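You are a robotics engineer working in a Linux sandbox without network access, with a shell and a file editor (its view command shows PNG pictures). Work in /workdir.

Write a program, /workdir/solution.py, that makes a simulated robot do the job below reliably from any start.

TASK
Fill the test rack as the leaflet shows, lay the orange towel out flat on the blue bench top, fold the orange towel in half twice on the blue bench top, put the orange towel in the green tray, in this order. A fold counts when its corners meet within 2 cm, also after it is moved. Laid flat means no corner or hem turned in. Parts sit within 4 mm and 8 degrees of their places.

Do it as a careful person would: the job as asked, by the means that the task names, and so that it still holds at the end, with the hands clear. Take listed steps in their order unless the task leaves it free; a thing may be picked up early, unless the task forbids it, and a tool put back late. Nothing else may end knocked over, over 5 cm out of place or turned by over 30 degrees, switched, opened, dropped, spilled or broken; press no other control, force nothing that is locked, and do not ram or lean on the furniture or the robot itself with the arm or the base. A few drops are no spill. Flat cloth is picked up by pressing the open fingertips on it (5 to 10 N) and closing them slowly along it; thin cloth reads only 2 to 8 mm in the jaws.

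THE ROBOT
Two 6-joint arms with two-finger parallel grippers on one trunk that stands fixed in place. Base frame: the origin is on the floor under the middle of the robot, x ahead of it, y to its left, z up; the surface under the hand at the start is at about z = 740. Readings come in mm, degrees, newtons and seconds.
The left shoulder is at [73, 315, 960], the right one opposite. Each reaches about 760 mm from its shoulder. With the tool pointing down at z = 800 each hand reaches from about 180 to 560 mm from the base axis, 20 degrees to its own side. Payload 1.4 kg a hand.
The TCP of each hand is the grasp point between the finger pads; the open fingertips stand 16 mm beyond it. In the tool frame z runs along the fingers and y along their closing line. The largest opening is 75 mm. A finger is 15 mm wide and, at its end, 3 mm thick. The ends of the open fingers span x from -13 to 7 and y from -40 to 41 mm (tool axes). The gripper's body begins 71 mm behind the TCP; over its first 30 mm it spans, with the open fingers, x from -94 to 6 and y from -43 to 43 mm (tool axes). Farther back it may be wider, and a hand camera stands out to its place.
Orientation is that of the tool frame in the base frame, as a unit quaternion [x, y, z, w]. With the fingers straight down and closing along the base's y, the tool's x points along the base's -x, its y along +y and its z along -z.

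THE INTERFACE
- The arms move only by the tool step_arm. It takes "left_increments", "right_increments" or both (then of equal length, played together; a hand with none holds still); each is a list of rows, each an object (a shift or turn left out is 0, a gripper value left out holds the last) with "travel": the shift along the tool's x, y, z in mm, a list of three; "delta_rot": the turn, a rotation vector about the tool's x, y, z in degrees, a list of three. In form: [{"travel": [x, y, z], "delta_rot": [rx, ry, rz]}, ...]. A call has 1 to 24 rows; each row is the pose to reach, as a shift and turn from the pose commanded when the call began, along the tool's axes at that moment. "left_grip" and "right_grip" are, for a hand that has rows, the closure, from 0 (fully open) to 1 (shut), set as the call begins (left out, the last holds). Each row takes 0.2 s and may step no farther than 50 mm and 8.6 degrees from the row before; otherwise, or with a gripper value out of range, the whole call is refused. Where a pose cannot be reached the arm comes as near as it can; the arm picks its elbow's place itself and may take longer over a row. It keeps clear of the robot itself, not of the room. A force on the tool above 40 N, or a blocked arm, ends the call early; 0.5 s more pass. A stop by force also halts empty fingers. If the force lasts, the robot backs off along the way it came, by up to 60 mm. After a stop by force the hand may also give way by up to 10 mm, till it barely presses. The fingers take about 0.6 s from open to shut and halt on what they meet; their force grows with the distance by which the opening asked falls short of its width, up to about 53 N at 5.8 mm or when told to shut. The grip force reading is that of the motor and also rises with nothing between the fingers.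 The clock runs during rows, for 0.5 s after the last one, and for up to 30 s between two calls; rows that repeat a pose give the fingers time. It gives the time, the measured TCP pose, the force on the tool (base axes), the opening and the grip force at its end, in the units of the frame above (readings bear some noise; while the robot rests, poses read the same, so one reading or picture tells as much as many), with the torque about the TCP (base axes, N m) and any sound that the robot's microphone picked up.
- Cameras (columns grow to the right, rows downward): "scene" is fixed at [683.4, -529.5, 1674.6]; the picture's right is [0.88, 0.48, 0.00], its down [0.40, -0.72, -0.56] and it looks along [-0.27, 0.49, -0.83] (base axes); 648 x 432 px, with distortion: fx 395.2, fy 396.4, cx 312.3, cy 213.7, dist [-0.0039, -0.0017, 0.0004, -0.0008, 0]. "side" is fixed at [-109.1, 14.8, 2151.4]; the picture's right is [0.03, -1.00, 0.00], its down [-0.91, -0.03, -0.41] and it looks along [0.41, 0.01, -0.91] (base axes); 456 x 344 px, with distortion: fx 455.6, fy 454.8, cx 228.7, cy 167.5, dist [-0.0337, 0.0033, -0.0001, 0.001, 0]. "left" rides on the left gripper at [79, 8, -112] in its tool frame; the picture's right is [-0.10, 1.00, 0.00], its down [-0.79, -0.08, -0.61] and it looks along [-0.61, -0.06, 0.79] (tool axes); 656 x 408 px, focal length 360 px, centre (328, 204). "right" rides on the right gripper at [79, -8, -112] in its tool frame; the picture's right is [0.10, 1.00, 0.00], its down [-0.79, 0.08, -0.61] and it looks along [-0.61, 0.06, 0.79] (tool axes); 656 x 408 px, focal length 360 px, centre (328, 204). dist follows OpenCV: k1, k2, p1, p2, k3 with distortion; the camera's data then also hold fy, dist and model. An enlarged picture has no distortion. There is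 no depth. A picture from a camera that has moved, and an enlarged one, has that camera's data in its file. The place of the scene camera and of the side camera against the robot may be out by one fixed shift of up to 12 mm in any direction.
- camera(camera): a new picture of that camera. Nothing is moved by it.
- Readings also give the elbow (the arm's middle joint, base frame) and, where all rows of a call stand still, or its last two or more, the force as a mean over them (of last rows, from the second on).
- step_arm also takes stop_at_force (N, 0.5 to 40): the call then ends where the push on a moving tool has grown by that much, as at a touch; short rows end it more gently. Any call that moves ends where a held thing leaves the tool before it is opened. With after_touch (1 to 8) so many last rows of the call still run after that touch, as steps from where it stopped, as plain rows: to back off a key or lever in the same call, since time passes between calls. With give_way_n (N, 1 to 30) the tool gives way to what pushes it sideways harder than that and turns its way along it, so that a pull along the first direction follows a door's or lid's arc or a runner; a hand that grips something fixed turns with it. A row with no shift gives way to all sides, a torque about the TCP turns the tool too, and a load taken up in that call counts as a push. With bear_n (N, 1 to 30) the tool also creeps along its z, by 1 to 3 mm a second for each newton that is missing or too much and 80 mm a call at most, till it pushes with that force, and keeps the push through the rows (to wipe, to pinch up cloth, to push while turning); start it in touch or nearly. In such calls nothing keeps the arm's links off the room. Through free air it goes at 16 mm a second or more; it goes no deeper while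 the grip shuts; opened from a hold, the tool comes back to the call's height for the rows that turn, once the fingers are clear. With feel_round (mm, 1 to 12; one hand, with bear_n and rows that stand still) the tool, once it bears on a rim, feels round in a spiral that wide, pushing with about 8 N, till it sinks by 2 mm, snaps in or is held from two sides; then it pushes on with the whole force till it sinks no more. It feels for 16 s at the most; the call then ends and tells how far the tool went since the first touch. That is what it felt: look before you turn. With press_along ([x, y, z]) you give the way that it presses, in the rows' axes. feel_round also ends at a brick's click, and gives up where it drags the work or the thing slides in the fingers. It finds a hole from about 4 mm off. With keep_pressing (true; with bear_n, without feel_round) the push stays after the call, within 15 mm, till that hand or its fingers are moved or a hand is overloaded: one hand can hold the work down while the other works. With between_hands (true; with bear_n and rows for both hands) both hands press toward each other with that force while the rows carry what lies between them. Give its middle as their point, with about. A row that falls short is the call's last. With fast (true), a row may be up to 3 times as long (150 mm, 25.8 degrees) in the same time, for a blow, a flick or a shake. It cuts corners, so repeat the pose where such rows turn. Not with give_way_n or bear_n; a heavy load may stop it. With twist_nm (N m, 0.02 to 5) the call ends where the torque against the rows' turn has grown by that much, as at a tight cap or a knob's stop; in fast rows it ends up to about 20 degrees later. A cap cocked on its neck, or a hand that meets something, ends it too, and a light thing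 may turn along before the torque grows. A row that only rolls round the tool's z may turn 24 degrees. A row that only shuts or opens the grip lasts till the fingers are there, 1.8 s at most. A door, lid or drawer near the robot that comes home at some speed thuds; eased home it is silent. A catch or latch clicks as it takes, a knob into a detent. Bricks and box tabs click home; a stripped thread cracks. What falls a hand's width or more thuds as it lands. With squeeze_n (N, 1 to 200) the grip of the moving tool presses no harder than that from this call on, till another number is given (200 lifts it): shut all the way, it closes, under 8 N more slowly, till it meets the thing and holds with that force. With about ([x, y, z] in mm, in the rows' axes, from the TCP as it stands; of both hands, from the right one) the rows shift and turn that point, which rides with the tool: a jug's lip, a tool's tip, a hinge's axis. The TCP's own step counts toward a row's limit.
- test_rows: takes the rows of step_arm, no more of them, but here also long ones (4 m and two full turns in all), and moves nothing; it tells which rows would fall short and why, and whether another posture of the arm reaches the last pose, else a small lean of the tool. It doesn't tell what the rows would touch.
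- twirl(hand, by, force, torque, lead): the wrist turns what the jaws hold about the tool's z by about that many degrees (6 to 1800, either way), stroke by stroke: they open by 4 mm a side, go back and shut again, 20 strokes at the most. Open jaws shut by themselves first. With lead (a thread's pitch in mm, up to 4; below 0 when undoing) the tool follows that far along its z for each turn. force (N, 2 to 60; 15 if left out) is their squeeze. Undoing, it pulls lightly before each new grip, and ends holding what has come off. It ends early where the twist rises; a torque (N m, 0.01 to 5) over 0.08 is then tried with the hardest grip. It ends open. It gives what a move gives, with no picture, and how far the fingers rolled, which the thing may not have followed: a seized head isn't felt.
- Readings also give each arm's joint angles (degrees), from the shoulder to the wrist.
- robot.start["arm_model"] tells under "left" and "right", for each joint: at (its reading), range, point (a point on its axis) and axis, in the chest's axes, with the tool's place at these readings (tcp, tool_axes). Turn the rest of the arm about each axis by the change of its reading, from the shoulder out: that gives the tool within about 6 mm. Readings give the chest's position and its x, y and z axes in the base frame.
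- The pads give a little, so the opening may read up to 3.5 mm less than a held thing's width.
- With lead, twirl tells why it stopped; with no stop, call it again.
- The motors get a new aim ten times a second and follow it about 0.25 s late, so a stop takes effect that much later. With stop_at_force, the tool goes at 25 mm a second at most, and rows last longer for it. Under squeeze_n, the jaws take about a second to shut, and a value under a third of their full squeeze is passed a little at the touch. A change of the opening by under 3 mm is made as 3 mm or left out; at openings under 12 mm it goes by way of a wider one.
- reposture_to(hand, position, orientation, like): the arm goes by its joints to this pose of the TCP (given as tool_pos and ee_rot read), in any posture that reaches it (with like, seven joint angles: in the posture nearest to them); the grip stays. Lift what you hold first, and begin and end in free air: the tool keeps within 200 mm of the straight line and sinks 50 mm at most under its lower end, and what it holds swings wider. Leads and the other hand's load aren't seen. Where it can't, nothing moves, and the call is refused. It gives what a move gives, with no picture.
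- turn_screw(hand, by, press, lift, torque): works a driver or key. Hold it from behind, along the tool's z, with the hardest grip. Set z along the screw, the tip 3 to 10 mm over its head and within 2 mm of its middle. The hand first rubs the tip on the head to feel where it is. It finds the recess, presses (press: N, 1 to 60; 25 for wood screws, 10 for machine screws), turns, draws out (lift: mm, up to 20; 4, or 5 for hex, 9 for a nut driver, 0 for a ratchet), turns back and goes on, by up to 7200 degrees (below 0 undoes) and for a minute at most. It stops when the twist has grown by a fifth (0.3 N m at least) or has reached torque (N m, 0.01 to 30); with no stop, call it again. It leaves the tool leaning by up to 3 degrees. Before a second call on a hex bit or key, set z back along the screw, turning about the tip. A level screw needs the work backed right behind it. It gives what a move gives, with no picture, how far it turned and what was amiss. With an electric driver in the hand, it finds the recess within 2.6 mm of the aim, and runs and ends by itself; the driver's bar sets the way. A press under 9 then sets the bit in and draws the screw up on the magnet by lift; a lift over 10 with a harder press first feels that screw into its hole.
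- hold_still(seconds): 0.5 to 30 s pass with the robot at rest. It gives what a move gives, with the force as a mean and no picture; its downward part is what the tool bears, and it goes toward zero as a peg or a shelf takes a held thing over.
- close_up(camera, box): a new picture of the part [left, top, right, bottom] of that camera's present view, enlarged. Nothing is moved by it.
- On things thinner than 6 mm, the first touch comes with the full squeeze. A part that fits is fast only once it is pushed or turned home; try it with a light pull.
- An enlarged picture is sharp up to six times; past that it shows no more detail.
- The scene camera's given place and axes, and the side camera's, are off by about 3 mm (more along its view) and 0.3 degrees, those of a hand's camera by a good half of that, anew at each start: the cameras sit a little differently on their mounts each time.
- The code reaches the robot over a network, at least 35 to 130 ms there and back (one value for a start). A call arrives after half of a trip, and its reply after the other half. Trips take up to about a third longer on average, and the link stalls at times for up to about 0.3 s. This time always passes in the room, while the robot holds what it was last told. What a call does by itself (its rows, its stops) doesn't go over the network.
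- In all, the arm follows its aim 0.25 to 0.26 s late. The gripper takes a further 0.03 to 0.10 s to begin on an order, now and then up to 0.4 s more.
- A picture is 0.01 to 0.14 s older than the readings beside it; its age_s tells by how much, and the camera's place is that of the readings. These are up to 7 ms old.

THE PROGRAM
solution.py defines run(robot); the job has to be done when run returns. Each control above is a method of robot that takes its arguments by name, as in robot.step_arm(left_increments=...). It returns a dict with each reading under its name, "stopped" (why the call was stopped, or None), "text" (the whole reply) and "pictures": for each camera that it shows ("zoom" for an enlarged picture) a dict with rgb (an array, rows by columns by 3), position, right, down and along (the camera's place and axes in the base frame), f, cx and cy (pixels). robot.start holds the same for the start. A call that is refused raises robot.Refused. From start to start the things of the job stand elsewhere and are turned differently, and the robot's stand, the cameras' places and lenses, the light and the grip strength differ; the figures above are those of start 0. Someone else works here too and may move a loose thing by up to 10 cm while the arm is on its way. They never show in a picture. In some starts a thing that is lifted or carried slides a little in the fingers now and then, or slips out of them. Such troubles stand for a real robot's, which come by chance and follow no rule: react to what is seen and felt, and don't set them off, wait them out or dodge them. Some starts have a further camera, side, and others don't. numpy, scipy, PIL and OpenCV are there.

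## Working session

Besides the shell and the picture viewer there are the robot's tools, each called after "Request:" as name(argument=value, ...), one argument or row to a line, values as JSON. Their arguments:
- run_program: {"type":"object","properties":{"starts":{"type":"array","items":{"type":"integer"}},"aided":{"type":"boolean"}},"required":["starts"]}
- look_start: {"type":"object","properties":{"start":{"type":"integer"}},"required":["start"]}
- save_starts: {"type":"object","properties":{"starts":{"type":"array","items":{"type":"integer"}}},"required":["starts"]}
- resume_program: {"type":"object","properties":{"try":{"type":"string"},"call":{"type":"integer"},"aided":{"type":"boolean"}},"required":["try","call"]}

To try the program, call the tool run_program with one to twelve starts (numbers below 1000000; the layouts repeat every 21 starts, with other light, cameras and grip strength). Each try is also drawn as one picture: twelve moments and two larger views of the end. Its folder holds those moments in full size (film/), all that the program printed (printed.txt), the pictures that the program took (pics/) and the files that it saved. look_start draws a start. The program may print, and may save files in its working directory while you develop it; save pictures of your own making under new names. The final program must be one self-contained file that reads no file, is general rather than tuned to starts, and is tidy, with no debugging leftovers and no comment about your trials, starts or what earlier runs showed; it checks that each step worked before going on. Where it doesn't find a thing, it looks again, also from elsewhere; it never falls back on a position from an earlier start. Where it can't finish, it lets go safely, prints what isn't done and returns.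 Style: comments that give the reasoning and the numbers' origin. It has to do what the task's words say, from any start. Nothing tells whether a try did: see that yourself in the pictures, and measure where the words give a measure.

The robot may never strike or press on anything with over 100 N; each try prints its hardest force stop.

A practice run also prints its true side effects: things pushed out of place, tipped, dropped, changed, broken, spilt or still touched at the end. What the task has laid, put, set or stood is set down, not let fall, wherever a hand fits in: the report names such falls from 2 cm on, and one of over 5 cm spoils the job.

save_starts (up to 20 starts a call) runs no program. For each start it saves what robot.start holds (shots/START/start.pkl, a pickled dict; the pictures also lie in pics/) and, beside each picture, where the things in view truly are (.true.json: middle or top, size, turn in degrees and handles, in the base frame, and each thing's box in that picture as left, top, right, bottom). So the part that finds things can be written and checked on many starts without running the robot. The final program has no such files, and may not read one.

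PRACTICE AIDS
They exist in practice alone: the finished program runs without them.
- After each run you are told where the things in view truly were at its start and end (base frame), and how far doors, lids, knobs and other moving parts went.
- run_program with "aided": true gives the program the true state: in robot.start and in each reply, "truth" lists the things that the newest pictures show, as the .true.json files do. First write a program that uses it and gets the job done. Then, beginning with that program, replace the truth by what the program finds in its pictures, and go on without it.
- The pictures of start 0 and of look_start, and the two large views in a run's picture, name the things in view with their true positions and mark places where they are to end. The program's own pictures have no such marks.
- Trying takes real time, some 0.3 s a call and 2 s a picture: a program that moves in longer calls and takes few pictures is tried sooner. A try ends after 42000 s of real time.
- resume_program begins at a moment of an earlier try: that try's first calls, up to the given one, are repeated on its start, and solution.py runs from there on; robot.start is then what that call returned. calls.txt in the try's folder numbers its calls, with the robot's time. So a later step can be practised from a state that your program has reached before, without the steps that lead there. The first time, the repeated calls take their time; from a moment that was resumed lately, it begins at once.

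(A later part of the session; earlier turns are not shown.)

```bash
cd /workdir; cat src/85_fold.py src/90_run.py exp/dev.py exp/t4.py
```

```text
# ------------------------------------------------------------------ folding

def steady_poses(bench, hand, spots, yaws, tilt=0.0):
    """Poses with the fingertips at some spots, all with the same least lean that
    reaches them: a change of lean on the way would twist the towel."""
    arm = bench.rig.arms[hand]
    for lean in range(0, 45, 2):
        poses = [touching(spot, rot_x(tilt) @ tool_axes(yaw, lean)) for spot, yaw in zip(spots, yaws)]
        needed = poses + [shifted(poses[0], -give(hand, poses[0], PRESS) * UP), look_from(poses[0])]
        if all(arm.reaches(pose, 1.5) for pose in needed):
            return poses
    raise Trouble(f"the {hand} hand can't reach the towel where it lies")


def look_at_spot(bench, hand, pose, z, back=100):
    """The towel's outline as a hand sees it from just before a pinch.  What
    is left of the hand's errors is then the same in the look and the pinch."""
    bench.travel(hand, shifted(pose, -back * pose[1][:, 2]), MAX_OPENING)
    return Outline(bench, z).add(bench.rig.look(hand), in_the_open=True)


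def box_corners(pose, sides):
    """Near left, far left, far right and near right."""
    return placed(pose, flat(sides / 2 * [(-1, 1), (1, 1), (1, -1), (-1, -1)], 0))[:, :2]


def fold_lengthwise(bench, place, outline, lead, height):
    """Lift the flat towel by the middles of its short hems and lay it down
    with the fold ahead.  Its own weight then brings the corners together."""
    corners, poses, ends = box_corners(*outline.rectangle()), {}, {}
    end_x = place[0] + 20
    for (hand, side), (near, far) in zip(SIDE.items(), (corners[[0, 1]], corners[[3, 2]])):
        view = outline
        for looks in range(2):
            near, far = view.tip(near)[0], view.tip(far)[0]
            along = unit(far - near)
            middle = (near + far) / 2 - lead / 2 * along
            hem = view.border[norm(view.border - middle) < 60]
            hem = hem[abs((hem - middle) @ along).argmin()]
            inward = side * along[::-1] * [1, -1]
            spot = middle + ((hem - middle) @ inward + 22) * inward
            poses[hand], ends[hand] = steady_poses(
                bench, hand, [flat(spot, BENCH_Z + LAYER), flat([end_x, spot[1] + 2 * side], BENCH_Z + height)],
                [heading(inward), -90 * side])
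            if not looks:
                view = look_at_spot(bench, hand, poses[hand], BENCH_Z + LAYER / 2)
        say("hem", hand, near, far, "spot", spot, "true", np.int32(tw()["own_corners"]).tolist())  # DEV
    if len(pinch(bench, poses, 56)) < 2:
        raise Trouble("the hands do not catch the towel's hems")
    after_pinch(bench, poses)  # DEV
    hang(bench, ends, X, 115, 180, step=20)
    draw_out(bench, ends, X, 115, 180)
    let_go(bench, list(SIDE), 56)


def packet_place(bench, place, x):
    """Where the second fold is to lie: as far right as the left hand reaches upright."""
    reach = np.sqrt(470 ** 2 - (x - shoulder("left")[0]) ** 2)
    return np.array([x, max(shoulder("left")[1] - reach, place[1] - 150)])


def fold_across(bench, place, outline, lead, off, opening):
    """Lift the strip by its middle and lay it down with the fold to the right."""
    bench.park("right")
    for looks in range(2):
        box, sides = outline.rectangle()
        spot = placed(box, np.array([-off, lead / 2, 0]))
        pose, end = steady_poses(
            bench, "left", [flat(spot, BENCH_Z + 2 * LAYER), flat(packet_place(bench, place, spot[0]), BENCH_Z + 25)],
            [heading(box[1][:, 0]), 0])
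        if not looks:
            outline = look_at_spot(bench, "left", pose, BENCH_Z + LAYER, 170)
    say("strip", box[0], sides, "spot", spot, "true", np.int32(tw()["own_corners"]).tolist())  # DEV
    if not pinch(bench, {"left": pose}, opening):
        raise Trouble("the left hand does not catch the folded towel")
    after_pinch(bench, ["left"])  # DEV
    hang(bench, {"left": end}, -Y, 170, 300, step=25)
    draw_out(bench, {"left": end}, -Y, 170, 300)
    let_go(bench, ["left"], opening)


def move_packet(bench, outline, target, height, run, tilt, opening, outside):
    """Take the packet by its second fold, with one finger on the bench beyond it
    so that all layers are caught, and lay it down with the fold at the target."""
    bench.park("left")
    for looks in range(2):
        box, sides = outline.rectangle()
        local = placed(inverse(box), flat(outline.border))
        fold = local[abs(local[:, 0]) < 12, 1].min()
        spot = placed(box, np.array([0, fold - outside + opening / 2 * np.cos(np.radians(tilt)), 0]))
        pose, end = steady_poses(
            bench, "right", [flat(spot, BENCH_Z + opening / 2 * np.sin(np.radians(tilt))), flat(target, BENCH_Z + height)],
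            [heading(box[1][:, 0]), 0], tilt)
        if not looks:
            outline = look_at_spot(bench, "right", pose, BENCH_Z + 2 * LAYER, 150)
    say("packet", box[0], sides, "spot", spot)  # DEV
    if not pinch(bench, {"right": pose}, opening):
        raise Trouble("the right hand does not catch the folded towel")
    after_pinch(bench, ["right"])  # DEV
    carry(bench, {"right": behind(pose, -Y, 60, 130)}, {"right": behind(pose, -Y, 110, 230)}, step=25, free=False)
    carry(bench, {"right": behind(end, -Y, run, 215)}, step=25, free=False)
    draw_out(bench, {"right": end}, -Y, 185, run)
    let_go(bench, ["right"], 45)
def run(robot):
    bench = Bench(Rig(robot))
    bench.get_ready()
    say("rack", bench.rack[0], *[arm.errors for arm in bench.rig.arms.values()])  # DEV
    fill_rack(bench)
    bench.park("right")


# ---- dev only
import pickle, time, traceback
np.set_printoptions(precision=1, suppress=True, linewidth=200)
LOG = []
class Logged:
    def __init__(s, robot):
        s.r = robot; s.start = robot.start; s.Refused = robot.Refused; s.t0 = time.time()
        LOG.append(dict(call='start', args={}, reply=dict(robot.start)))
    def __getattr__(s, name):
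        def f(**k):
            try: r = getattr(s.r, name)(**k)
            except s.r.Refused as e:
                LOG.append(dict(call=name, args=k, refused=str(e))); raise
            q = dict(r)
            if q.get('pictures'): q['pictures'] = {c: dict(p, rgb=cv2.imencode('.jpg', p['rgb'], [cv2.IMWRITE_JPEG_QUALITY, 96, cv2.IMWRITE_JPEG_SAMPLING_FACTOR, cv2.IMWRITE_JPEG_SAMPLING_FACTOR_444])[1].tobytes()) for c, p in q['pictures'].items()}
            LOG.append(dict(call=name, args=k, reply=q)); return r
        return f
def ncalls(): return sum(1 for l in LOG if 'reply' in l) - 1
def note(tag, **k):
    LOG.append(dict(note=tag, n=ncalls(), **k))
def say(*a):
    t = [l['reply']['time'] for l in LOG if 'reply' in l and 'time' in l['reply']][-1]
    with open('say.txt', 'a') as f: print(f'[{ncalls()} {t:.0f}s]', *a, file=f)
def truth(name):
    return [t for t in LOG[0]['reply']['truth'] if name in t['name']]
def run(robot):
    try: main(Logged(robot))
    except Exception:
        say(traceback.format_exc()[-900:]); print(traceback.format_exc().splitlines()[-1][:150])
    finally:
        pickle.dump(LOG, open('log.pkl', 'wb'))
DEV = {}
def snap(tag, cam=None):
    rig = DEV.get('rig')
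    if rig is None: return
    for cam in ([cam] if cam else list(rig.fixed)[:DEV.get('cams', 1)]):
        c = DEV.get('mid', np.array([450, 150, 800.]))
        rig.look(cam, c + np.array([(x, y, z) for x in (-220, 220) for y in (-280, 280) for z in (-60, 200 if tag == 'hang' else 0)])); note('snap-' + tag)
    t = tw()
    say('snap', tag, np.int32(t['own_corners']).tolist(), t['lies_open'], 'w', [a.width for a in rig.arms.values()], 'wall', int(time.time() - DEV['t0']))
def tw():
    for l in LOG[::-1]:
        for t in (l.get('reply') or {}).get('truth') or []:
            if t['name'] == 'orange towel': return t
def clear(bench):
    rig = bench.rig; h = 'left'
    items = {tuple(t['centre']): t for t in LOG[0]['reply']['truth'] if t['name'].startswith('sample') or 'bottle' in t['name']}
    b = truth('blue bench')[0]['top']; bench.park('right')
    for c, t in sorted(items.items(), key=lambda a: -a[0][1]):
        c = np.array(c); yaw = heading(c - shoulder(h))
        if 'vial' in t['name']: yaw = yaw + wrap(t['yaw'] - yaw, 90)
        if c[1] > b[1] + 500: continue
        try:
            if c[0] < 300: yaw += 90 if yaw < 0 else -90
            g = leaning(bench, h, (at_height(c, 780), tool_axes(yaw))); up = shifted(g, 100 * UP)
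            bench.travel(h, up, 52); carry(bench, {h: g}, step=45); rig.grip([h], 0, 1)
            d = np.array([max(b[0] - 420, 130), max(b[1] + 500, 600), 900.]) if b[0] > 540 else np.array([200, b[1] + 700, 900.])
            carry(bench, {h: up}, step=45); bench.travel(h, (d, tool_axes(70))); rig.grip([h], 50, 1)
        except Trouble as t:
            say('clear', c, t); rig.jump(h, PARKED[h]); rig.grip([h], 50, 1)
def quick(robot):
    bench = Bench(Rig(robot)); DEV.update(rig=bench.rig, t0=time.time())
    bench.get_ready(); say("rack", bench.rack[0], *[arm.errors for arm in bench.rig.arms.values()])
    bench.survey('left', lambda: True); bench.items = []; bench.place_leaflet()
    bench.racked = {hole: Item(kind, (flat(hole, -22), np.eye(3))) for kind, hole in STEPS}
    clear(bench); bench.park('left')
    return bench

class Saver(pickle.Pickler):
    def persistent_id(s, o): return o.__name__ if isinstance(o, type) and globals().get(o.__name__) is o else None
class Loader(pickle.Unpickler):
    def persistent_load(s, n): return globals()[n]
def keep(tag, **k):
    "checkpoint for resume_program"
    b = DEV['bench']; r = b.rig.robot; b.rig.robot = None
    try:
        with open(f'cp{ncalls() + DEV.get("base", 0)}.pkl', 'wb') as f: Saver(f).dump(dict(bench=b, tints=BENCH_TINTS, tag=tag, **k))
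        say('CHECKPOINT', tag)
    except Exception as e: say('no checkpoint', e)
    b.rig.robot = r
def restore(robot, path):
    c = Loader(open(path, 'rb')).load(); b = c['bench']; b.rig.robot = robot; BENCH_TINTS.update(c['tints'])
    DEV.update(rig=b.rig, t0=time.time(), bench=b); return b

import os, random
R = random.Random(os.urandom(4))
def corners(): return np.array(tw()['own_corners'])
def pairs():
    c = corners(); return 'pairs', [np.int32((c[a] - c[b])[:2]).tolist() for a, b in ((0, 3), (1, 2), (0, 1), (3, 2))]
def true_flat():
    c = corners(); d = norm(c - np.roll(c, -1, 0)); return (d > [368, 255, 368, 255]).all() and c[:, 2].max() < 765 and tw()['lies_open'] >= 0.93
def look_all(bench, tag, z=BENCH_Z + 2.5):
    o = see_towel(bench, list(SIDE), z); r, sides = o.rectangle(); note('look-' + tag)
    for h in SIDE: bench.park(h)
    snap(tag); c = corners()
    say('RECT', tag, r[0][:2], round(heading(r[1][:, 0])), sides, 'area', round(len(o.cells) * 4 / TOWEL.prod(), 3), 'true', np.int32(norm(c - np.roll(c, -1, 0))), tw()['lies_open'], *(pairs() if tag != 'flat' else ()))
    return o
def after_pinch(bench, hands):
    for h in hands: bench.rig.look(h); note('pinched')
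    snap('took')
def peek(bench, hand, point, yaws, tag):
    for yaw in yaws:
        for lean in (20, 28, 36):
            pose = shifted(touching(flat(point), tool_axes(yaw, lean)), 0); pose = shifted(pose, -70 * pose[1][:, 2] + 25 * UP)
            if bench.rig.arms[hand].reaches(pose, 2) and bench.room(hand, pose) > 10:
                bench.travel(hand, pose, 75); bench.rig.look(hand); note('peek-' + tag); break
def late(): return time.time() - DEV['t0'] > DEV['limit']
def trouble(t): say('TROUBLE', t if isinstance(t, Trouble) else traceback.format_exc()[-600:])
def spread(bench, place):
    o = see_towel(bench, list(SIDE)); way = 0 * X; lays = fails = 0; keeper = 'left'
    while not late():
        try:
            hem = open_hem(o, way) if lays < 3 and len(o.cells) * 4 > 0.7 * TOWEL.prod() else None
            if hem:
                pair, way = hem; say('REFINE', way); lays += 1
                for h in SIDE: pinch_corner(bench, h, o, pair[h], 180 * (way[0] > 0))
            else:
                say('OPEN', keeper); lays = 0; open_up(bench, place, o, keeper); way = -X; keeper = OTHER[keeper]; fails = 0
            lay_flat(bench, place, way)
        except Exception as t:
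            trouble(t); put_down(bench, place); fails += 1
            if fails % 2 == 0: keeper = OTHER[keeper]
        o = look_all(bench, 'flat')
        if true_flat(): keep('flat'); return o
def within(idx, lim): return all(norm(np.array(pairs()[1][k], float)) < lim for k in idx)
def folds(bench, place, o):
    height = R.choice([15, 25]); say('FOLD1', height)
    fold_lengthwise(bench, place, o, 20, height); o = look_all(bench, 'fold1', BENCH_Z + 5); keep('fold1')
    c = box_corners(*o.rectangle()); peek(bench, 'left', c[0], [-30], 'fold1'); bench.park('left'); peek(bench, 'right', c[3], [30], 'fold1')
    if not within((0, 1), 45): return
    off, op = R.choice([0, 15]), R.choice([56, 70]); say('FOLD2', off, op)
    fold_across(bench, place, o, 0, off, op); o = look_all(bench, 'fold2', BENCH_Z + 10); keep('fold2')
    box = o.rectangle(); peek(bench, 'left', box_corners(*box)[0], [-45, -10], 'fold2')
    if not within(range(4), 60): return
    tilt, op = R.choice([15, 30]), R.choice([56, 70]); say('MOVE', tilt, op)
    t = bench.tray.mean(0); DEV['mid'] = t + [0, 100, 60]
    move_packet(bench, o, t[:2] - [0, 87], 34, 270, tilt, op, 8); o = look_all(bench, 'tray', BENCH_Z + 14)
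    peek(bench, 'right', box_corners(*o.rectangle())[0], [0, -30], 'tray')
    if late(): return
    pose, = steady_poses(bench, 'right', [flat(t, BENCH_Z + 20)], [0]); bench.travel('right', look_from(pose), 75)
    pinch(bench, {'right': pose}, 60); ends = {'right': held_at(place, 30, 30)}
    hang(bench, ends, Y, 260, 100); draw_out(bench, ends, Y, 260, 100); let_go(bench, ['right'])
def towel(bench):
    place = work_place(bench); DEV['place'] = place; say('place', place)
    while not late():
        DEV['mid'] = place + 60 * UP
        try:
            o = spread(bench, place)
            if o: folds(bench, place, o)
        except Exception as t:
            trouble(t); put_down(bench, place)
def main(robot):
    bench = quick(robot); DEV.update(bench=bench, limit=3600)
    keep('racked'); towel(bench)
```

```bash
cd /workdir; cat src/50_bench.py; cat exp/t3.py
```

```text
# ---------------------------------------------------------------- the bench

CELL = 5.0
CELLS = grid((100, 1100), (-750, 950), CELL)    # the map covers more than the arms reach
PARKED = {hand: (np.array([230.0, 560 * side, 1000]), tool_axes(55 * side)) for hand, side in SIDE.items()}
RACK_BOX = np.array([[*-RACK_HALF, BENCH_Z - RACK_TOP], [*RACK_HALF, 0]])
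RACK_CORNERS = flat(RACK_HALF * [(-1, -1), (-1, 1), (1, 1), (1, -1)], 0)
TRAY_TOP = BENCH_Z + 30
LEAFLET_HEIGHT, LEAFLET_SLOPE = 275.0, 0.2   # it stands like a tent, its front leaning back


def cell_of(points):
    index = np.rint((np.asarray(points)[..., :2] - CELLS[0, 0]) / CELL).astype(int)
    return tuple(np.moveaxis(np.clip(index, 0, np.array(CELLS.shape[:2]) - 1), -1, 0))


def largest_patch(mask):
    labels, count = ndimage.label(mask)
    return labels == np.bincount(labels.ravel(), minlength=2)[1:].argmax() + 1


def on_map(picture, colour, z=BENCH_Z):
    """The cells at which a picture shows this colour, at the height z."""
    points = flat(CELLS, z)
    return (sample(picture.colours[colour], picture.project(points)) > 0.5) & picture.sees(points)


@functools.cache
def viewpoints(hand):
    """Poses above the bench from which a hand may look at it."""
    poses = [(at_height(shoulder(hand) + radius * rot_z(swing_angle)[:, 0], z), tool_axes(swing_angle + roll, lean))
             for swing_angle in SIDE[hand] * np.arange(-70, 51, 12) for radius in (230, 300, 370, 440, 510)
             for z in (900, 960, 1020, 1090) for roll in range(-90, 91, 30) for lean in (0, 15, 30, 45)]
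    poses = [pose for pose in poses if within_range(joints_for(hand, pose), 6) and joints_for(hand, pose)[1] > -25]
    return np.array([pose[0] for pose in poses]), np.array([pose[1] for pose in poses])


class Bench:
    """What is known of the things on the bench, and moves that keep off them."""

    def __init__(self, rig):
        self.rig = rig
        self.rack = None
        self.items = []         # standing loose
        self.racked = {}        # by their holes, with their poses in the rack's frame
        self.tray = None        # as a box
        # The pose of the middle of the leaflet's front foot, and half its width.
        # Until the far part of the bench has been seen, all of it counts as taken.
        self.leaflet = (np.array([570, 0, BENCH_Z]), np.eye(3)), 900
        self.blue, self.green, self.towel = np.zeros((3,) + CELLS.shape[:2], bool)

    # -- looking

    @property
    def top(self):
        """The cells of the bench top: the hull of the blue that has been seen."""
        cells = np.argwhere(largest_patch(ndimage.binary_opening(self.blue, iterations=3)))
        top = np.zeros(self.blue.shape, np.uint8)
        return cv2.fillConvexPoly(top, cv2.convexHull(np.int32(cells[:, ::-1])), 1) > 0

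    def note_furniture(self, picture):
        """Add a picture to the maps of the bench, the tray and the towel."""
        self.blue |= on_map(picture, "bench")
        self.green |= on_map(picture, "green", BENCH_Z + 3) & on_map(picture, "green", TRAY_TOP - 3)
        self.towel = (self.towel | on_map(picture, "orange")) & ~on_map(picture, "bench")
        if self.green.sum() * CELL ** 2 > 10000:
            cells = CELLS[largest_patch(self.green)]
            self.tray = np.array([flat(cells.min(0) - CELL), flat(cells.max(0) + CELL, TRAY_TOP)])

    def place_leaflet(self):
        """The leaflet stands on the largest part of the top that no picture shows bare."""
        covered = self.top & ~ndimage.binary_opening(self.blue) & ~ndimage.binary_dilation(self.towel | self.green)
        covered = largest_patch(ndimage.binary_opening(covered & (CELLS[..., 0] > 450), iterations=5))
        if covered.any():
            front = CELLS[covered.argmax(0), range(covered.shape[1])][covered.any(0)]
            axes = rot_z(-np.degrees(np.arctan(np.median(np.divide(*(front[10:] - front[:-10]).T)))))
            local = flat(CELLS[covered]) @ axes
            foot = local[local[:, 0] < local[:, 0].min() + 100]
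            low, high = foot.min(0) - CELL, foot.max(0) + CELL
            self.leaflet = (axes @ [low[0], (low[1] + high[1]) / 2, BENCH_Z], axes), (high[1] - low[1]) / 2 + 10

    def leaflet_distance(self, points):
        local = placed(inverse(self.leaflet[0]), points)
        local[..., 0] -= LEAFLET_SLOPE * np.maximum(local[..., 2], 0)
        return box_distance(local, np.array([[0, -self.leaflet[1], -99], [999, self.leaflet[1], LEAFLET_HEIGHT]]))

    def note_items(self, picture):
        """Bring the list of loose items up to date; returns those in this picture."""
        near = (norm(flat(CELLS) - picture.pose[0]) < 2.0 * (picture.pose[0][2] - BENCH_Z)) & picture.sees(flat(CELLS, 775))
        near &= ndimage.binary_dilation(self.top, iterations=2)
        if not near.any():
            return []
        found = find_items(picture, grid(*zip(CELLS[near].min(0), CELLS[near].max(0) + CELL), 2.5))
        found = [item for item in found if near[cell_of(item.place)]
                 and box_distance(placed(inverse(self.rack), item.place), RACK_BOX) > 5]

        def stale(old):
            axis = old.place + np.outer([0.5, 0.9], old.kind.height * UP)
            gone = (sample(picture.colours["bench"], picture.project([axis])) > 0.5) & picture.sees(axis[None])
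            return gone.all() or any(norm(new.place - old.place) < 18 or old.kind is new.kind is not VIAL
                                     for new in found)

        self.items = [old for old in self.items if not stale(old)] + found
        return found

    def views(self, hand, points, farthest, flattest):
        """For each of the hand's viewpoints, which of the points it shows from
        no farther than `farthest` and no flatter than the angle `flattest`."""
        arm, (places, axes) = self.rig.arms[hand], viewpoints(hand)
        rays = points - (places + axes @ arm.true_mount[0])[:, None]
        pixels = arm.view.project(rays @ (axes @ arm.true_mount[1]), (np.zeros(3), np.eye(3)))
        return (arm.view.shows(pixels, 15) & (sample(arm.view.hidden, pixels) == 0) & (norm(rays) < farthest)
                & (-unit(rays)[..., 2] > np.sin(np.radians(flattest))))

    def go_to_view(self, hand, scores):
        """Go to the best of the hand's viewpoints that is clear; returns its number."""
        places, axes = viewpoints(hand)
        for best in np.argsort(-scores)[:min(400, (scores > 0).sum())]:
            pose = places[best], axes[best]
            if self.rig.arms[hand].reaches(pose, 2) and self.room(hand, pose) > 35:
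                self.travel(hand, pose, MAX_OPENING)
                return best
        return None

    def scan(self, hand, points, farthest, flattest, count):
        """Pictures from up to `count` viewpoints that between them show the points."""
        seen, wanted = self.views(hand, points, farthest, flattest), np.ones(len(points))
        for _ in range(count):
            distance = norm(viewpoints(hand)[0] - self.rig.arms[hand].goal[0])
            best = self.go_to_view(hand, seen @ wanted - 1.5 - distance / 100)
            if best is None:
                return
            yield self.rig.look(hand)
            wanted[seen[best]] *= 0.15      # a thing at the picture's border may have been missed

    def survey(self, hand, done):
        """Look over the part of the bench within the hand's reach, view by
        view, until done() or all has been seen."""
        within = (norm(CELLS - shoulder(hand)[:2]) < 640) & (CELLS[..., 1] * SIDE[hand] > -60)
        points = flat(CELLS[::6, ::6][(self.top & within)[::6, ::6]], BENCH_Z + 30)
        for picture in self.scan(hand, points, 560, 42, 8):
            note("survey")  # DEV
            self.note_furniture(picture)
            self.note_items(picture)
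            if done():
                return

    def find(self, kind):
        """The items of a kind, nearest the rack first; they are searched for if none is known."""
        def known():
            return [item for item in self.items if item.kind is kind]

        for hand in ("left", "right", "left"):
            if not known():
                self.park(OTHER[hand])
                self.survey(hand, known)
        if not known():
            raise Trouble(f"no {kind.name} is to be seen")
        return sorted(known(), key=lambda item: norm(item.place - self.rack[0]))

    def see_rack(self, picture, rack=None):
        """The rack's pose as a hand's picture shows it, or None if it is not
        about where it is expected."""
        rack, view, held = rack or self.rack, picture.copy(), self.rig.arms[picture.camera].held
        frames = [(rack, item) for item in self.racked.values()]
        for frame, item in frames + ([] if held is None else [(self.rig.arms[picture.camera].pose, held)]):
            for part in item.kind.parts:
                view.hide(placed(compose(frame, item.pose), part), 0.5)
        rack, good = fit_rack(view, rack, (6, 3, 1.2), (6, 6, 2, 0.4, 0.4, 1))
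        seen = view.sees(placed(rack, [RACK_POINTS])).sum()
        say("  rack", good.sum(), seen, rack[0] - self.rack[0])  # DEV
        return rack if good.sum() > max(25, 0.45 * seen) else None

    def shows_home(self, picture, rack, hole):
        """Whether the picture shows the top of a racked item where it belongs,
        by its outline and its colour; over an empty hole each is half right at most."""
        kind, pose = self.racked[hole].kind, compose(rack, self.racked[hole].pose)
        pose, quality = fit_item(picture, kind.top, pose, [1.5, 1.5, 0.5, 0, 0, 0], (3, 2, 1))
        colour, (marks, _) = next(iter(kind.marks.items()))
        marks = placed((pose[0], rot_z(heading(picture.pose[0] - pose[0]))), [m for m in marks if m[2] > 30])
        marked = sample(picture.colours[colour], picture.project([marks])).mean()
        say("racked", kind.name, round(quality, 2), round(marked, 2))  # DEV
        return quality + 0.5 * marked > 0.88

    def review_rack(self):
        """Look at the rack from above, since it may have been moved, and strike
        off the items that two pictures do not show home in it."""
        self.park("left")
        around = placed(self.rack, np.concatenate([RACK_CORNERS * size for size in ([1, 1, 1], [3.5, 1, 1], [1, 2.1, 1])]))
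        shown = self.views("right", around, 600, 45).sum(1).astype(float)
        doubted, looks = list(self.racked), 0
        for _ in range(5):
            best = self.go_to_view("right", shown)
            if best is None:
                break
            shown[norm(viewpoints("right")[0] - viewpoints("right")[0][best]) < 80] = 0
            picture = self.rig.look("right")
            note("review")  # DEV
            guess = self.rack
            for reach, turn_reach, step in ((130, 40, 4), (15, 6, 2)):
                _, guess = match_rack(picture, *(guess[0][:2, None] + [-reach, reach]),
                                      heading(guess[1][:, 0]) + np.linspace(-turn_reach, turn_reach, 11), step)
            rack = self.see_rack(picture, guess)
            if rack is not None:
                self.rack = flat(rack[0], RACK_TOP), rot_z(heading(rack[1][:, 0]))
                self.note_furniture(picture)
                self.note_items(picture)
                doubted, looks = [hole for hole in doubted if not self.shows_home(picture, rack, hole)], looks + 1
                if not doubted or looks == 2:
                    self.racked = {hole: item for hole, item in self.racked.items() if hole not in doubted}
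                    return
        raise Trouble("the rack is not to be seen")

    # -- moving

    def distance(self, points, skip=None):
        """How near the points come to the things on the bench."""
        near = [self.leaflet_distance(points)]
        if self.tray is not None:
            near.append(box_distance(points, self.tray))
        if self.rack is not None:
            in_rack = placed(inverse(self.rack), points)
            near += [box_distance(in_rack, RACK_BOX) + 15] + [item.distance(in_rack) for item in self.racked.values()]
        near += [item.distance(points) for item in self.items
                 if item is not skip and norm(item.place[:2] - points[0, :2]) < 250]
        return np.min(near)

    def room(self, hand, pose, opening=MAX_OPENING, skip=None):
        """The hand's distance from all that it must not touch.  The robot
        keeps it off its own body by the readings, so these count too."""
        points = hand_points(opening)
        as_read = placed(forward(hand, self.rig.arms[hand].reading_for(pose)), points)
        points = placed(pose, points)
        return min(self.distance(points, skip), points[:, 2].min() - BENCH_Z + 10,
                   body_distance(hand, np.concatenate([points, as_read])).min() - 8,
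                   arms_apart({hand: pose, OTHER[hand]: self.rig.arms[OTHER[hand]].goal}) - 10)

    def travel(self, hand, goal, opening=None):
        """Go up, across and down to the goal, as low as keeps the hand and its
        item well clear of things; what slips out then has not far to fall."""
        arm = self.rig.arms[hand]
        start, width = arm.goal, round(max(arm.width, opening or 0))
        heap = BENCH_Z + 80 * ndimage.binary_dilation(self.towel & self.top, iterations=3) if self.blue.any() else None

        load = [] if arm.held is None else [placed(arm.held.pose, arm.held.kind.parts[0])]

        def room(pose):
            points = placed(pose, np.concatenate(load + [hand_points(width)]))
            above = np.inf if heap is None else (points[:, 2] - heap[cell_of(points)]).min() + 8
            return min(self.room(hand, pose, width), self.distance(points), above)

        best = -np.inf, None
        for floor in np.arange(min(start[0][2], goal[0][2]), 1031, 15):
            ends = [(at_height(point, max(point[2], floor)), axes) for point, axes in (start, goal)]
            across = [ends[0]] + swing(hand, *ends)
            dense = [blend(a, b, part) for a, b in zip(across, across[1:]) for part in (0.33, 0.67, 1)]
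            least = min(map(room, dense)) if all(arm.reaches(pose, -4) for pose in across) else -1
            if least > best[0] + 1:
                best = least, across
            if least > 20:
                break
        path = [start]
        for pose in best[1] + [goal]:
            if norm(pose[0] - path[-1][0]) + norm(turn_of(pose[1] @ path[-1][1].T)) > 0.01:
                path += line(path[-1], pose, 48)
        grip = {} if opening is None else {f"{hand}_grip": 1 - opening / MAX_OPENING}
        self.rig.play({hand: eased(path)[1:] if len(path) > 1 else path}, not arm.astray, **grip)
        if arm.astray:
            self.rig.jump(hand, goal)

    def park(self, hand):
        if norm(self.rig.arms[hand].goal[0] - PARKED[hand][0]) > 40:
            self.travel(hand, PARKED[hand])

    # -- getting ready

    def find_rack(self):
        """Look for the rack with the fixed cameras, then with the hands."""
        def pictures():
            yield from map(self.rig.look, self.rig.fixed)
            for hand in ("right", "left"):
                self.park(OTHER[hand])
                points = grid((200, 560), (-20, 520), 30).reshape(-1, 2) * [1, SIDE[hand]]
                yield from self.scan(hand, flat(points, RACK_TOP), 600, 35, 6)

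        for picture in pictures():
            _, rack = match_rack(picture, (180, 700), (-650, 650), range(0, 360, 12), 5)
            closer = self.rig.look(picture.camera, placed(rack, RACK_CORNERS * 2))
            for turned in (0, 180):     # from afar its two ends look much alike
                guess = rack[0], rot_z(turned) @ rack[1]
                score, guess = match_rack(closer, *(rack[0][:2, None] + [-30, 30]),
                                          heading(guess[1][:, 0]) + np.arange(-9, 10, 3), 2.5)
                if score > 0.6:
                    return guess
        raise Trouble("the rack is nowhere to be seen")

    def get_ready(self):
        """Find the rack, calibrate on it and map the bench."""
        rig = self.rig
        for hand in SIDE:
            rig.jump(hand, PARKED[hand])
        self.rack = self.find_rack()
        sightings, fingertips, pictures = [], [], []

        def keep(picture):
            pictures.append(picture)
            if picture.camera in SIDE:
                tips = find_fingertips(picture, picture.project(FINGERTIPS, rig.arms[picture.camera].mount))
                fingertips.extend([] if tips is None else [(picture, tips)])

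        def sight(camera):
            whole = rig.look(camera)
            keep(whole)
            small = whole.pixel_size(self.rack[0]) > 1.2
            sighting = sight_rack(rig.look(camera, placed(self.rack, RACK_CORNERS * [3, 1.8, 0])) if small else whole,
                                  self.rack)
            note("rack", ok=sighting is not None)  # DEV
            if sighting is not None:
                sightings.append(sighting)
                self.rack = calibrate(rig, self.rack, sightings, fingertips)
            return sighting is not None

        for hand in SIDE:
            keep(Picture(hand, rig.robot.start["pictures"][hand]))
        for camera in rig.fixed:
            sight(camera)
        for hand in ("right", "left"):
            self.park(OTHER[hand])
            shown = self.views(hand, placed(self.rack, RACK_CORNERS * 1.1), 680, 27).all(1)
            postures = np.array([joints_for(hand, pose) for pose in zip(*viewpoints(hand))])
            # Postures far apart tell the joints' offsets from each other.
            novelty, count = 1000 - norm(viewpoints(hand)[0] - self.rack[0]), 0
            for _ in range(8):
                best = self.go_to_view(hand, shown * novelty)
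                count += best is not None and sight(hand)
                if best is None or count == 4:
                    break
                novelty = np.minimum(novelty, norm((postures - postures[best]) * [1, 1, 1, 1, 1, 0.6]))
            if count < 2:
                raise Trouble(f"the {hand} hand's camera does not make out the rack")
            if not any(picture.camera == hand for picture, _ in fingertips):
                # They stand out against the bare bench beside the rack.
                self.travel(hand, (flat(self.rack[0] + [0, 160, 0], BENCH_Z + 150), tool_axes(-30 * SIDE[hand])))
                keep(rig.look(hand))
                self.rack = calibrate(rig, self.rack, sightings, fingertips)
        for picture in pictures[len(SIDE):] + pictures[:len(SIDE)]:
            self.note_furniture(rig.place_picture(picture))



import os, random
R = random.Random(os.urandom(4))
def RELEASE(bench, middle, gap, yaw, way, length):
    kind = R.choice(['press', 18, 40]); say('RELEASE', kind, 'gap', round(gap))
    ends = abreast(middle, gap + 4, 15 if kind == 'press' else kind, yaw); draw_out(bench, ends, way, length)
    if kind == 'press':
        carry(bench, {h: shifted(p, -(10 + give(h, p, 4)) * UP) for h, p in ends.items()}, step=10, free=False)
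    let_go(bench, list(SIDE), 60)
def corners(): return np.array(tw()['own_corners'])
def true_flat():
    c = corners(); d = norm(c - np.roll(c, -1, 0)); return d, (d > [375, 258, 375, 258]).all() and c[:, 2].max() < 755
def look_all(bench, tag, z=BENCH_Z + 2.5):
    o = see_towel(bench, list(SIDE), z); r, sides = o.rectangle()
    for h in SIDE: bench.park(h)
    snap(tag); c = corners()
    gaps = [round(norm(o.border - p[:2]).min()) for p in placed(r, flat(sides / 2 * [(-1, -1), (-1, 1), (1, 1), (1, -1)], 0))]
    say('RECT', tag, r[0][:2], round(heading(r[1][:, 0])), sides, 'area', round(len(o.cells) * 4 / TOWEL.prod(), 3), 'fill', round(len(o.cells) * 4 / sides.prod(), 3), 'gaps', gaps, 'lines', o.lines.sum(), 'sure', round(o.sure.mean(), 2),
        'true', np.int32([norm(c[a] - c[b]) for a, b in ((0, 1), (2, 3), (1, 2), (3, 0), (0, 2), (1, 3))]), tw()['lies_open'])
    return o, r, sides
def take(bench, spots, opening, tag):
    "spots: hand -> (spot, yaw)"
    todo = dict(spots)
    for go in range(3):
        poses = {h: plan_touch(bench, h, s, y, opening) for h, (s, y) in todo.items()}
        if any(p is None for p in poses.values()): raise Trouble('no pose')
        for h, p in poses.items(): bench.travel(h, shifted(p, 60 * UP), opening)
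        got = pinch(bench, poses, opening)
        say('take', tag, 'open', opening, [(h, bench.rig.arms[h].width, h in got, round(heading(np.cross(p[1][:, 1], UP)))) for h, p in poses.items()])
        todo = {h: v for h, v in todo.items() if h not in got}; opening = min(opening + 12, 75)
        if not todo: return snap('took')
    raise Trouble('no catch')
def arc(bench, starts, ends, top):
    mid = {h: shifted(blend(starts[h], ends[h], 0.5), top * UP) for h in starts}
    late = {h: shifted(blend(starts[h], ends[h], 0.9), 0.25 * top * UP) for h in starts}
    carry(bench, mid, late, ends, step=20, free=False); snap('laid')
def fold1(bench, r, sides, kind):
    u, v = r[1].T[:2]; yaw = heading(u); op = 56; say('FOLD1', kind, op)
    if kind == 'mid':
        take(bench, {h: (flat(r[0] + s * (sides[1] / 2 - 22) * v, BENCH_Z + 5), yaw - 90 * s) for h, s in SIDE.items()}, op, 'f1')
        way = -X; middle = DEV['place'] - 50 * X; L = 138 - op / 2; gap = sides[1] - 44
        hang(bench, abreast(middle, gap + 8, 15, 90), way, L + 5); draw_out(bench, abreast(middle, gap + 8, 15, 90), way, L + 25)
    else:
        d = sides[0] / 2 - 18
        take(bench, {h: (flat(r[0] + s * (sides[1] / 2 - 30) * v + d * u, BENCH_Z + 5), yaw - 90 * s) for h, s in SIDE.items()}, op, 'f1')
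        st = {h: bench.rig.arms[h].goal for h in SIDE}; e = -sides[0] / 2 + op / 2 + (18 + op / 2) - 4
        ends = {h: held_at(r[0] + s * (sides[1] / 2 - 27) * v + e * u, 22, yaw - 90 * s) for h, s in SIDE.items()}
        arc(bench, st, ends, 0.75 * (d - e) / 2)
    let_go(bench, list(SIDE))
def fold2(bench, r, sides, kind, open_side):
    u, v = r[1].T[:2]; yaw = heading(u); op = R.choice([56, 72]); off = R.choice([0, 25]); say('FOLD2', kind, op, off)
    if kind == 'mid':
        h = 'right'; take(bench, {h: (flat(r[0] + off * open_side * u, BENCH_Z + 10), yaw)}, op, 'f2')
        ends = {h: held_at(DEV['place'] - 60 * Y, 25, 0)}; L = 200 - op / 2
        hang(bench, ends, -Y, L + 10); draw_out(bench, ends, -Y, L + 25)
    else:
        h = 'left'; d = sides[1] / 2 - op / 2 + 8
        take(bench, {h: (flat(r[0] + d * v + off * open_side * u, BENCH_Z + 10), yaw)}, op, 'f2')
        e = -sides[1] / 2 + op / 2 + (op - 8) - 6
        arc(bench, {h: bench.rig.arms[h].goal}, {h: held_at(r[0] + e * v + off * open_side * u, 32, yaw)}, 0.75 * (d - e) / 2)
    let_go(bench, [h])
def transfer(bench, r, sides, open_x, open_y):
    u, v = r[1].T[:2]; yaw = heading(u); kind = R.choice(['spine', 'ends', 'corners', 'side']); op = R.choice([56, 72]); h = 'right'
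    tray = flat(bench.tray.mean(0)); say('TRANSFER', kind, op)
    local, closing, way = {'spine': ([0, -open_y * (sides[1] / 2 - 25)], 0, -open_y * Y), 'ends': ([0, open_y * (sides[1] / 2 - 28)], 0, open_y * Y),
        'corners': ([open_x * (sides[0] / 2 - op / 2 - 10), open_y * (sides[1] / 2 - 28)], 90, open_y * Y), 'side': ([open_x * (sides[0] / 2 - 25), 0], 90, open_x * X)}[kind]
    local = flat(local, 0); take(bench, {h: (flat(placed(r, local), BENCH_Z + 18), yaw + closing)}, op, 'tr')
    L = abs(way[:2]) @ sides - 25; ends = {h: held_at(tray + local, 45, closing)}
    DEV['mid'] = tray + [0, 100, 60]
    g = bench.rig.arms[h].goal; carry(bench, {h: shifted(g, (L + 90) * UP - 0.5 * L * way)}, free=False)
    hi = at_height(ends[h][0] - (L - 5) * way, BENCH_Z + L + 110); carry(bench, {h: (hi, ends[h][1])}, free=False); snap('hang')
    carry(bench, {h: (at_height(hi, BENCH_Z + L + 25), ends[h][1])}, ends, step=20, free=False); snap('laid')
    let_go(bench, [h]); bench.park(h); snap('tray'); c = corners(); say('INTRAY', np.int32([norm(c[a] - c[b]) for a, b in ((0, 1), (2, 3), (1, 2), (3, 0), (0, 2), (1, 3))]))
def late(): return time.time() - DEV['t0'] > DEV['limit']
def spread(bench, place):
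    o = see_towel(bench, list(SIDE)); way = 0 * X; laid = 0
    for go in range(7):
        try:
            hem = open_hem(o, way) if laid < 3 else None
            if hem:
                pair, way = hem; say('REFINE', way); laid += 1
                for h in SIDE: pinch_corner(bench, h, o, pair[h], 180 * (way[0] > 0))
            else:
                say('OPEN'); laid = 0; open_up(bench, place, o); way = -X
            lay_flat(bench, place, way)
        except Exception as t:
            say('TROUBLE', t if isinstance(t, Trouble) else traceback.format_exc()[-600:]); put_down(bench, place)
        o, r, sides = look_all(bench, 'flat')
        if true_flat()[1] and laid: keep('flat'); return r, sides
        if late(): return
def towel(bench):
    place = work_place(bench); DEV['place'] = place; say('place', place)
    while not late():
        DEV['mid'] = place + 60 * UP
        got = spread(bench, place)
        if not got: return
        try:
            k1 = R.choice(['mid', 'mid', 'mid', 'hem']); fold1(bench, *got, k1); o, r, sides = look_all(bench, 'fold1', BENCH_Z + 5); keep('fold1')
            if sides[0] > 190 or sides[0] < 110: continue
            ox = 1 if k1 == 'mid' else -1
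            k2 = R.choice(['mid', 'end']); fold2(bench, r, sides, k2, ox); o, r, sides = look_all(bench, 'fold2', BENCH_Z + 10); keep('fold2')
            if sides[1] > 250 or sides[1] < 170 or sides[0] > 185: continue
            return transfer(bench, r, sides, ox, 1 if k2 == 'mid' else -1)
        except Exception as t:
            say('TROUBLE', t if isinstance(t, Trouble) else traceback.format_exc()[-600:]); put_down(bench, place)
def main(robot):
    bench = Bench(Rig(robot)); DEV.update(rig=bench.rig, t0=time.time(), bench=bench, limit=5400)
    bench.get_ready(); say("rack", bench.rack[0], *[arm.errors for arm in bench.rig.arms.values()])
    try: fill_rack(bench); print('rack ok')
    except Trouble as t: say('RACKFAIL', t); print('RACKFAIL', t); free_hands(bench)
    keep('racked'); towel(bench)
```

```bash
cd /workdir; ls; ls runs | tail -30; ls runs/015*42* 2>/dev/null | head
```

```text
__pycache__
build.sh
exp
pics
runs
shots
solution.py
src
src_016
start0
tools
v
014_start51
014_start55
014_start57
014_start58
014_start60
014_start62
015_start63
015_start64
015_start65
015_start67
015_start68
015_start69
015_start70
015_start73
015_start74
015_start76
015_start77
015_start80
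016_start100
016_start104
016_start84
016_start85
016_start86
016_start87
016_start89
016_start90
016_start92
016_start93
016_start96
016_start97
```

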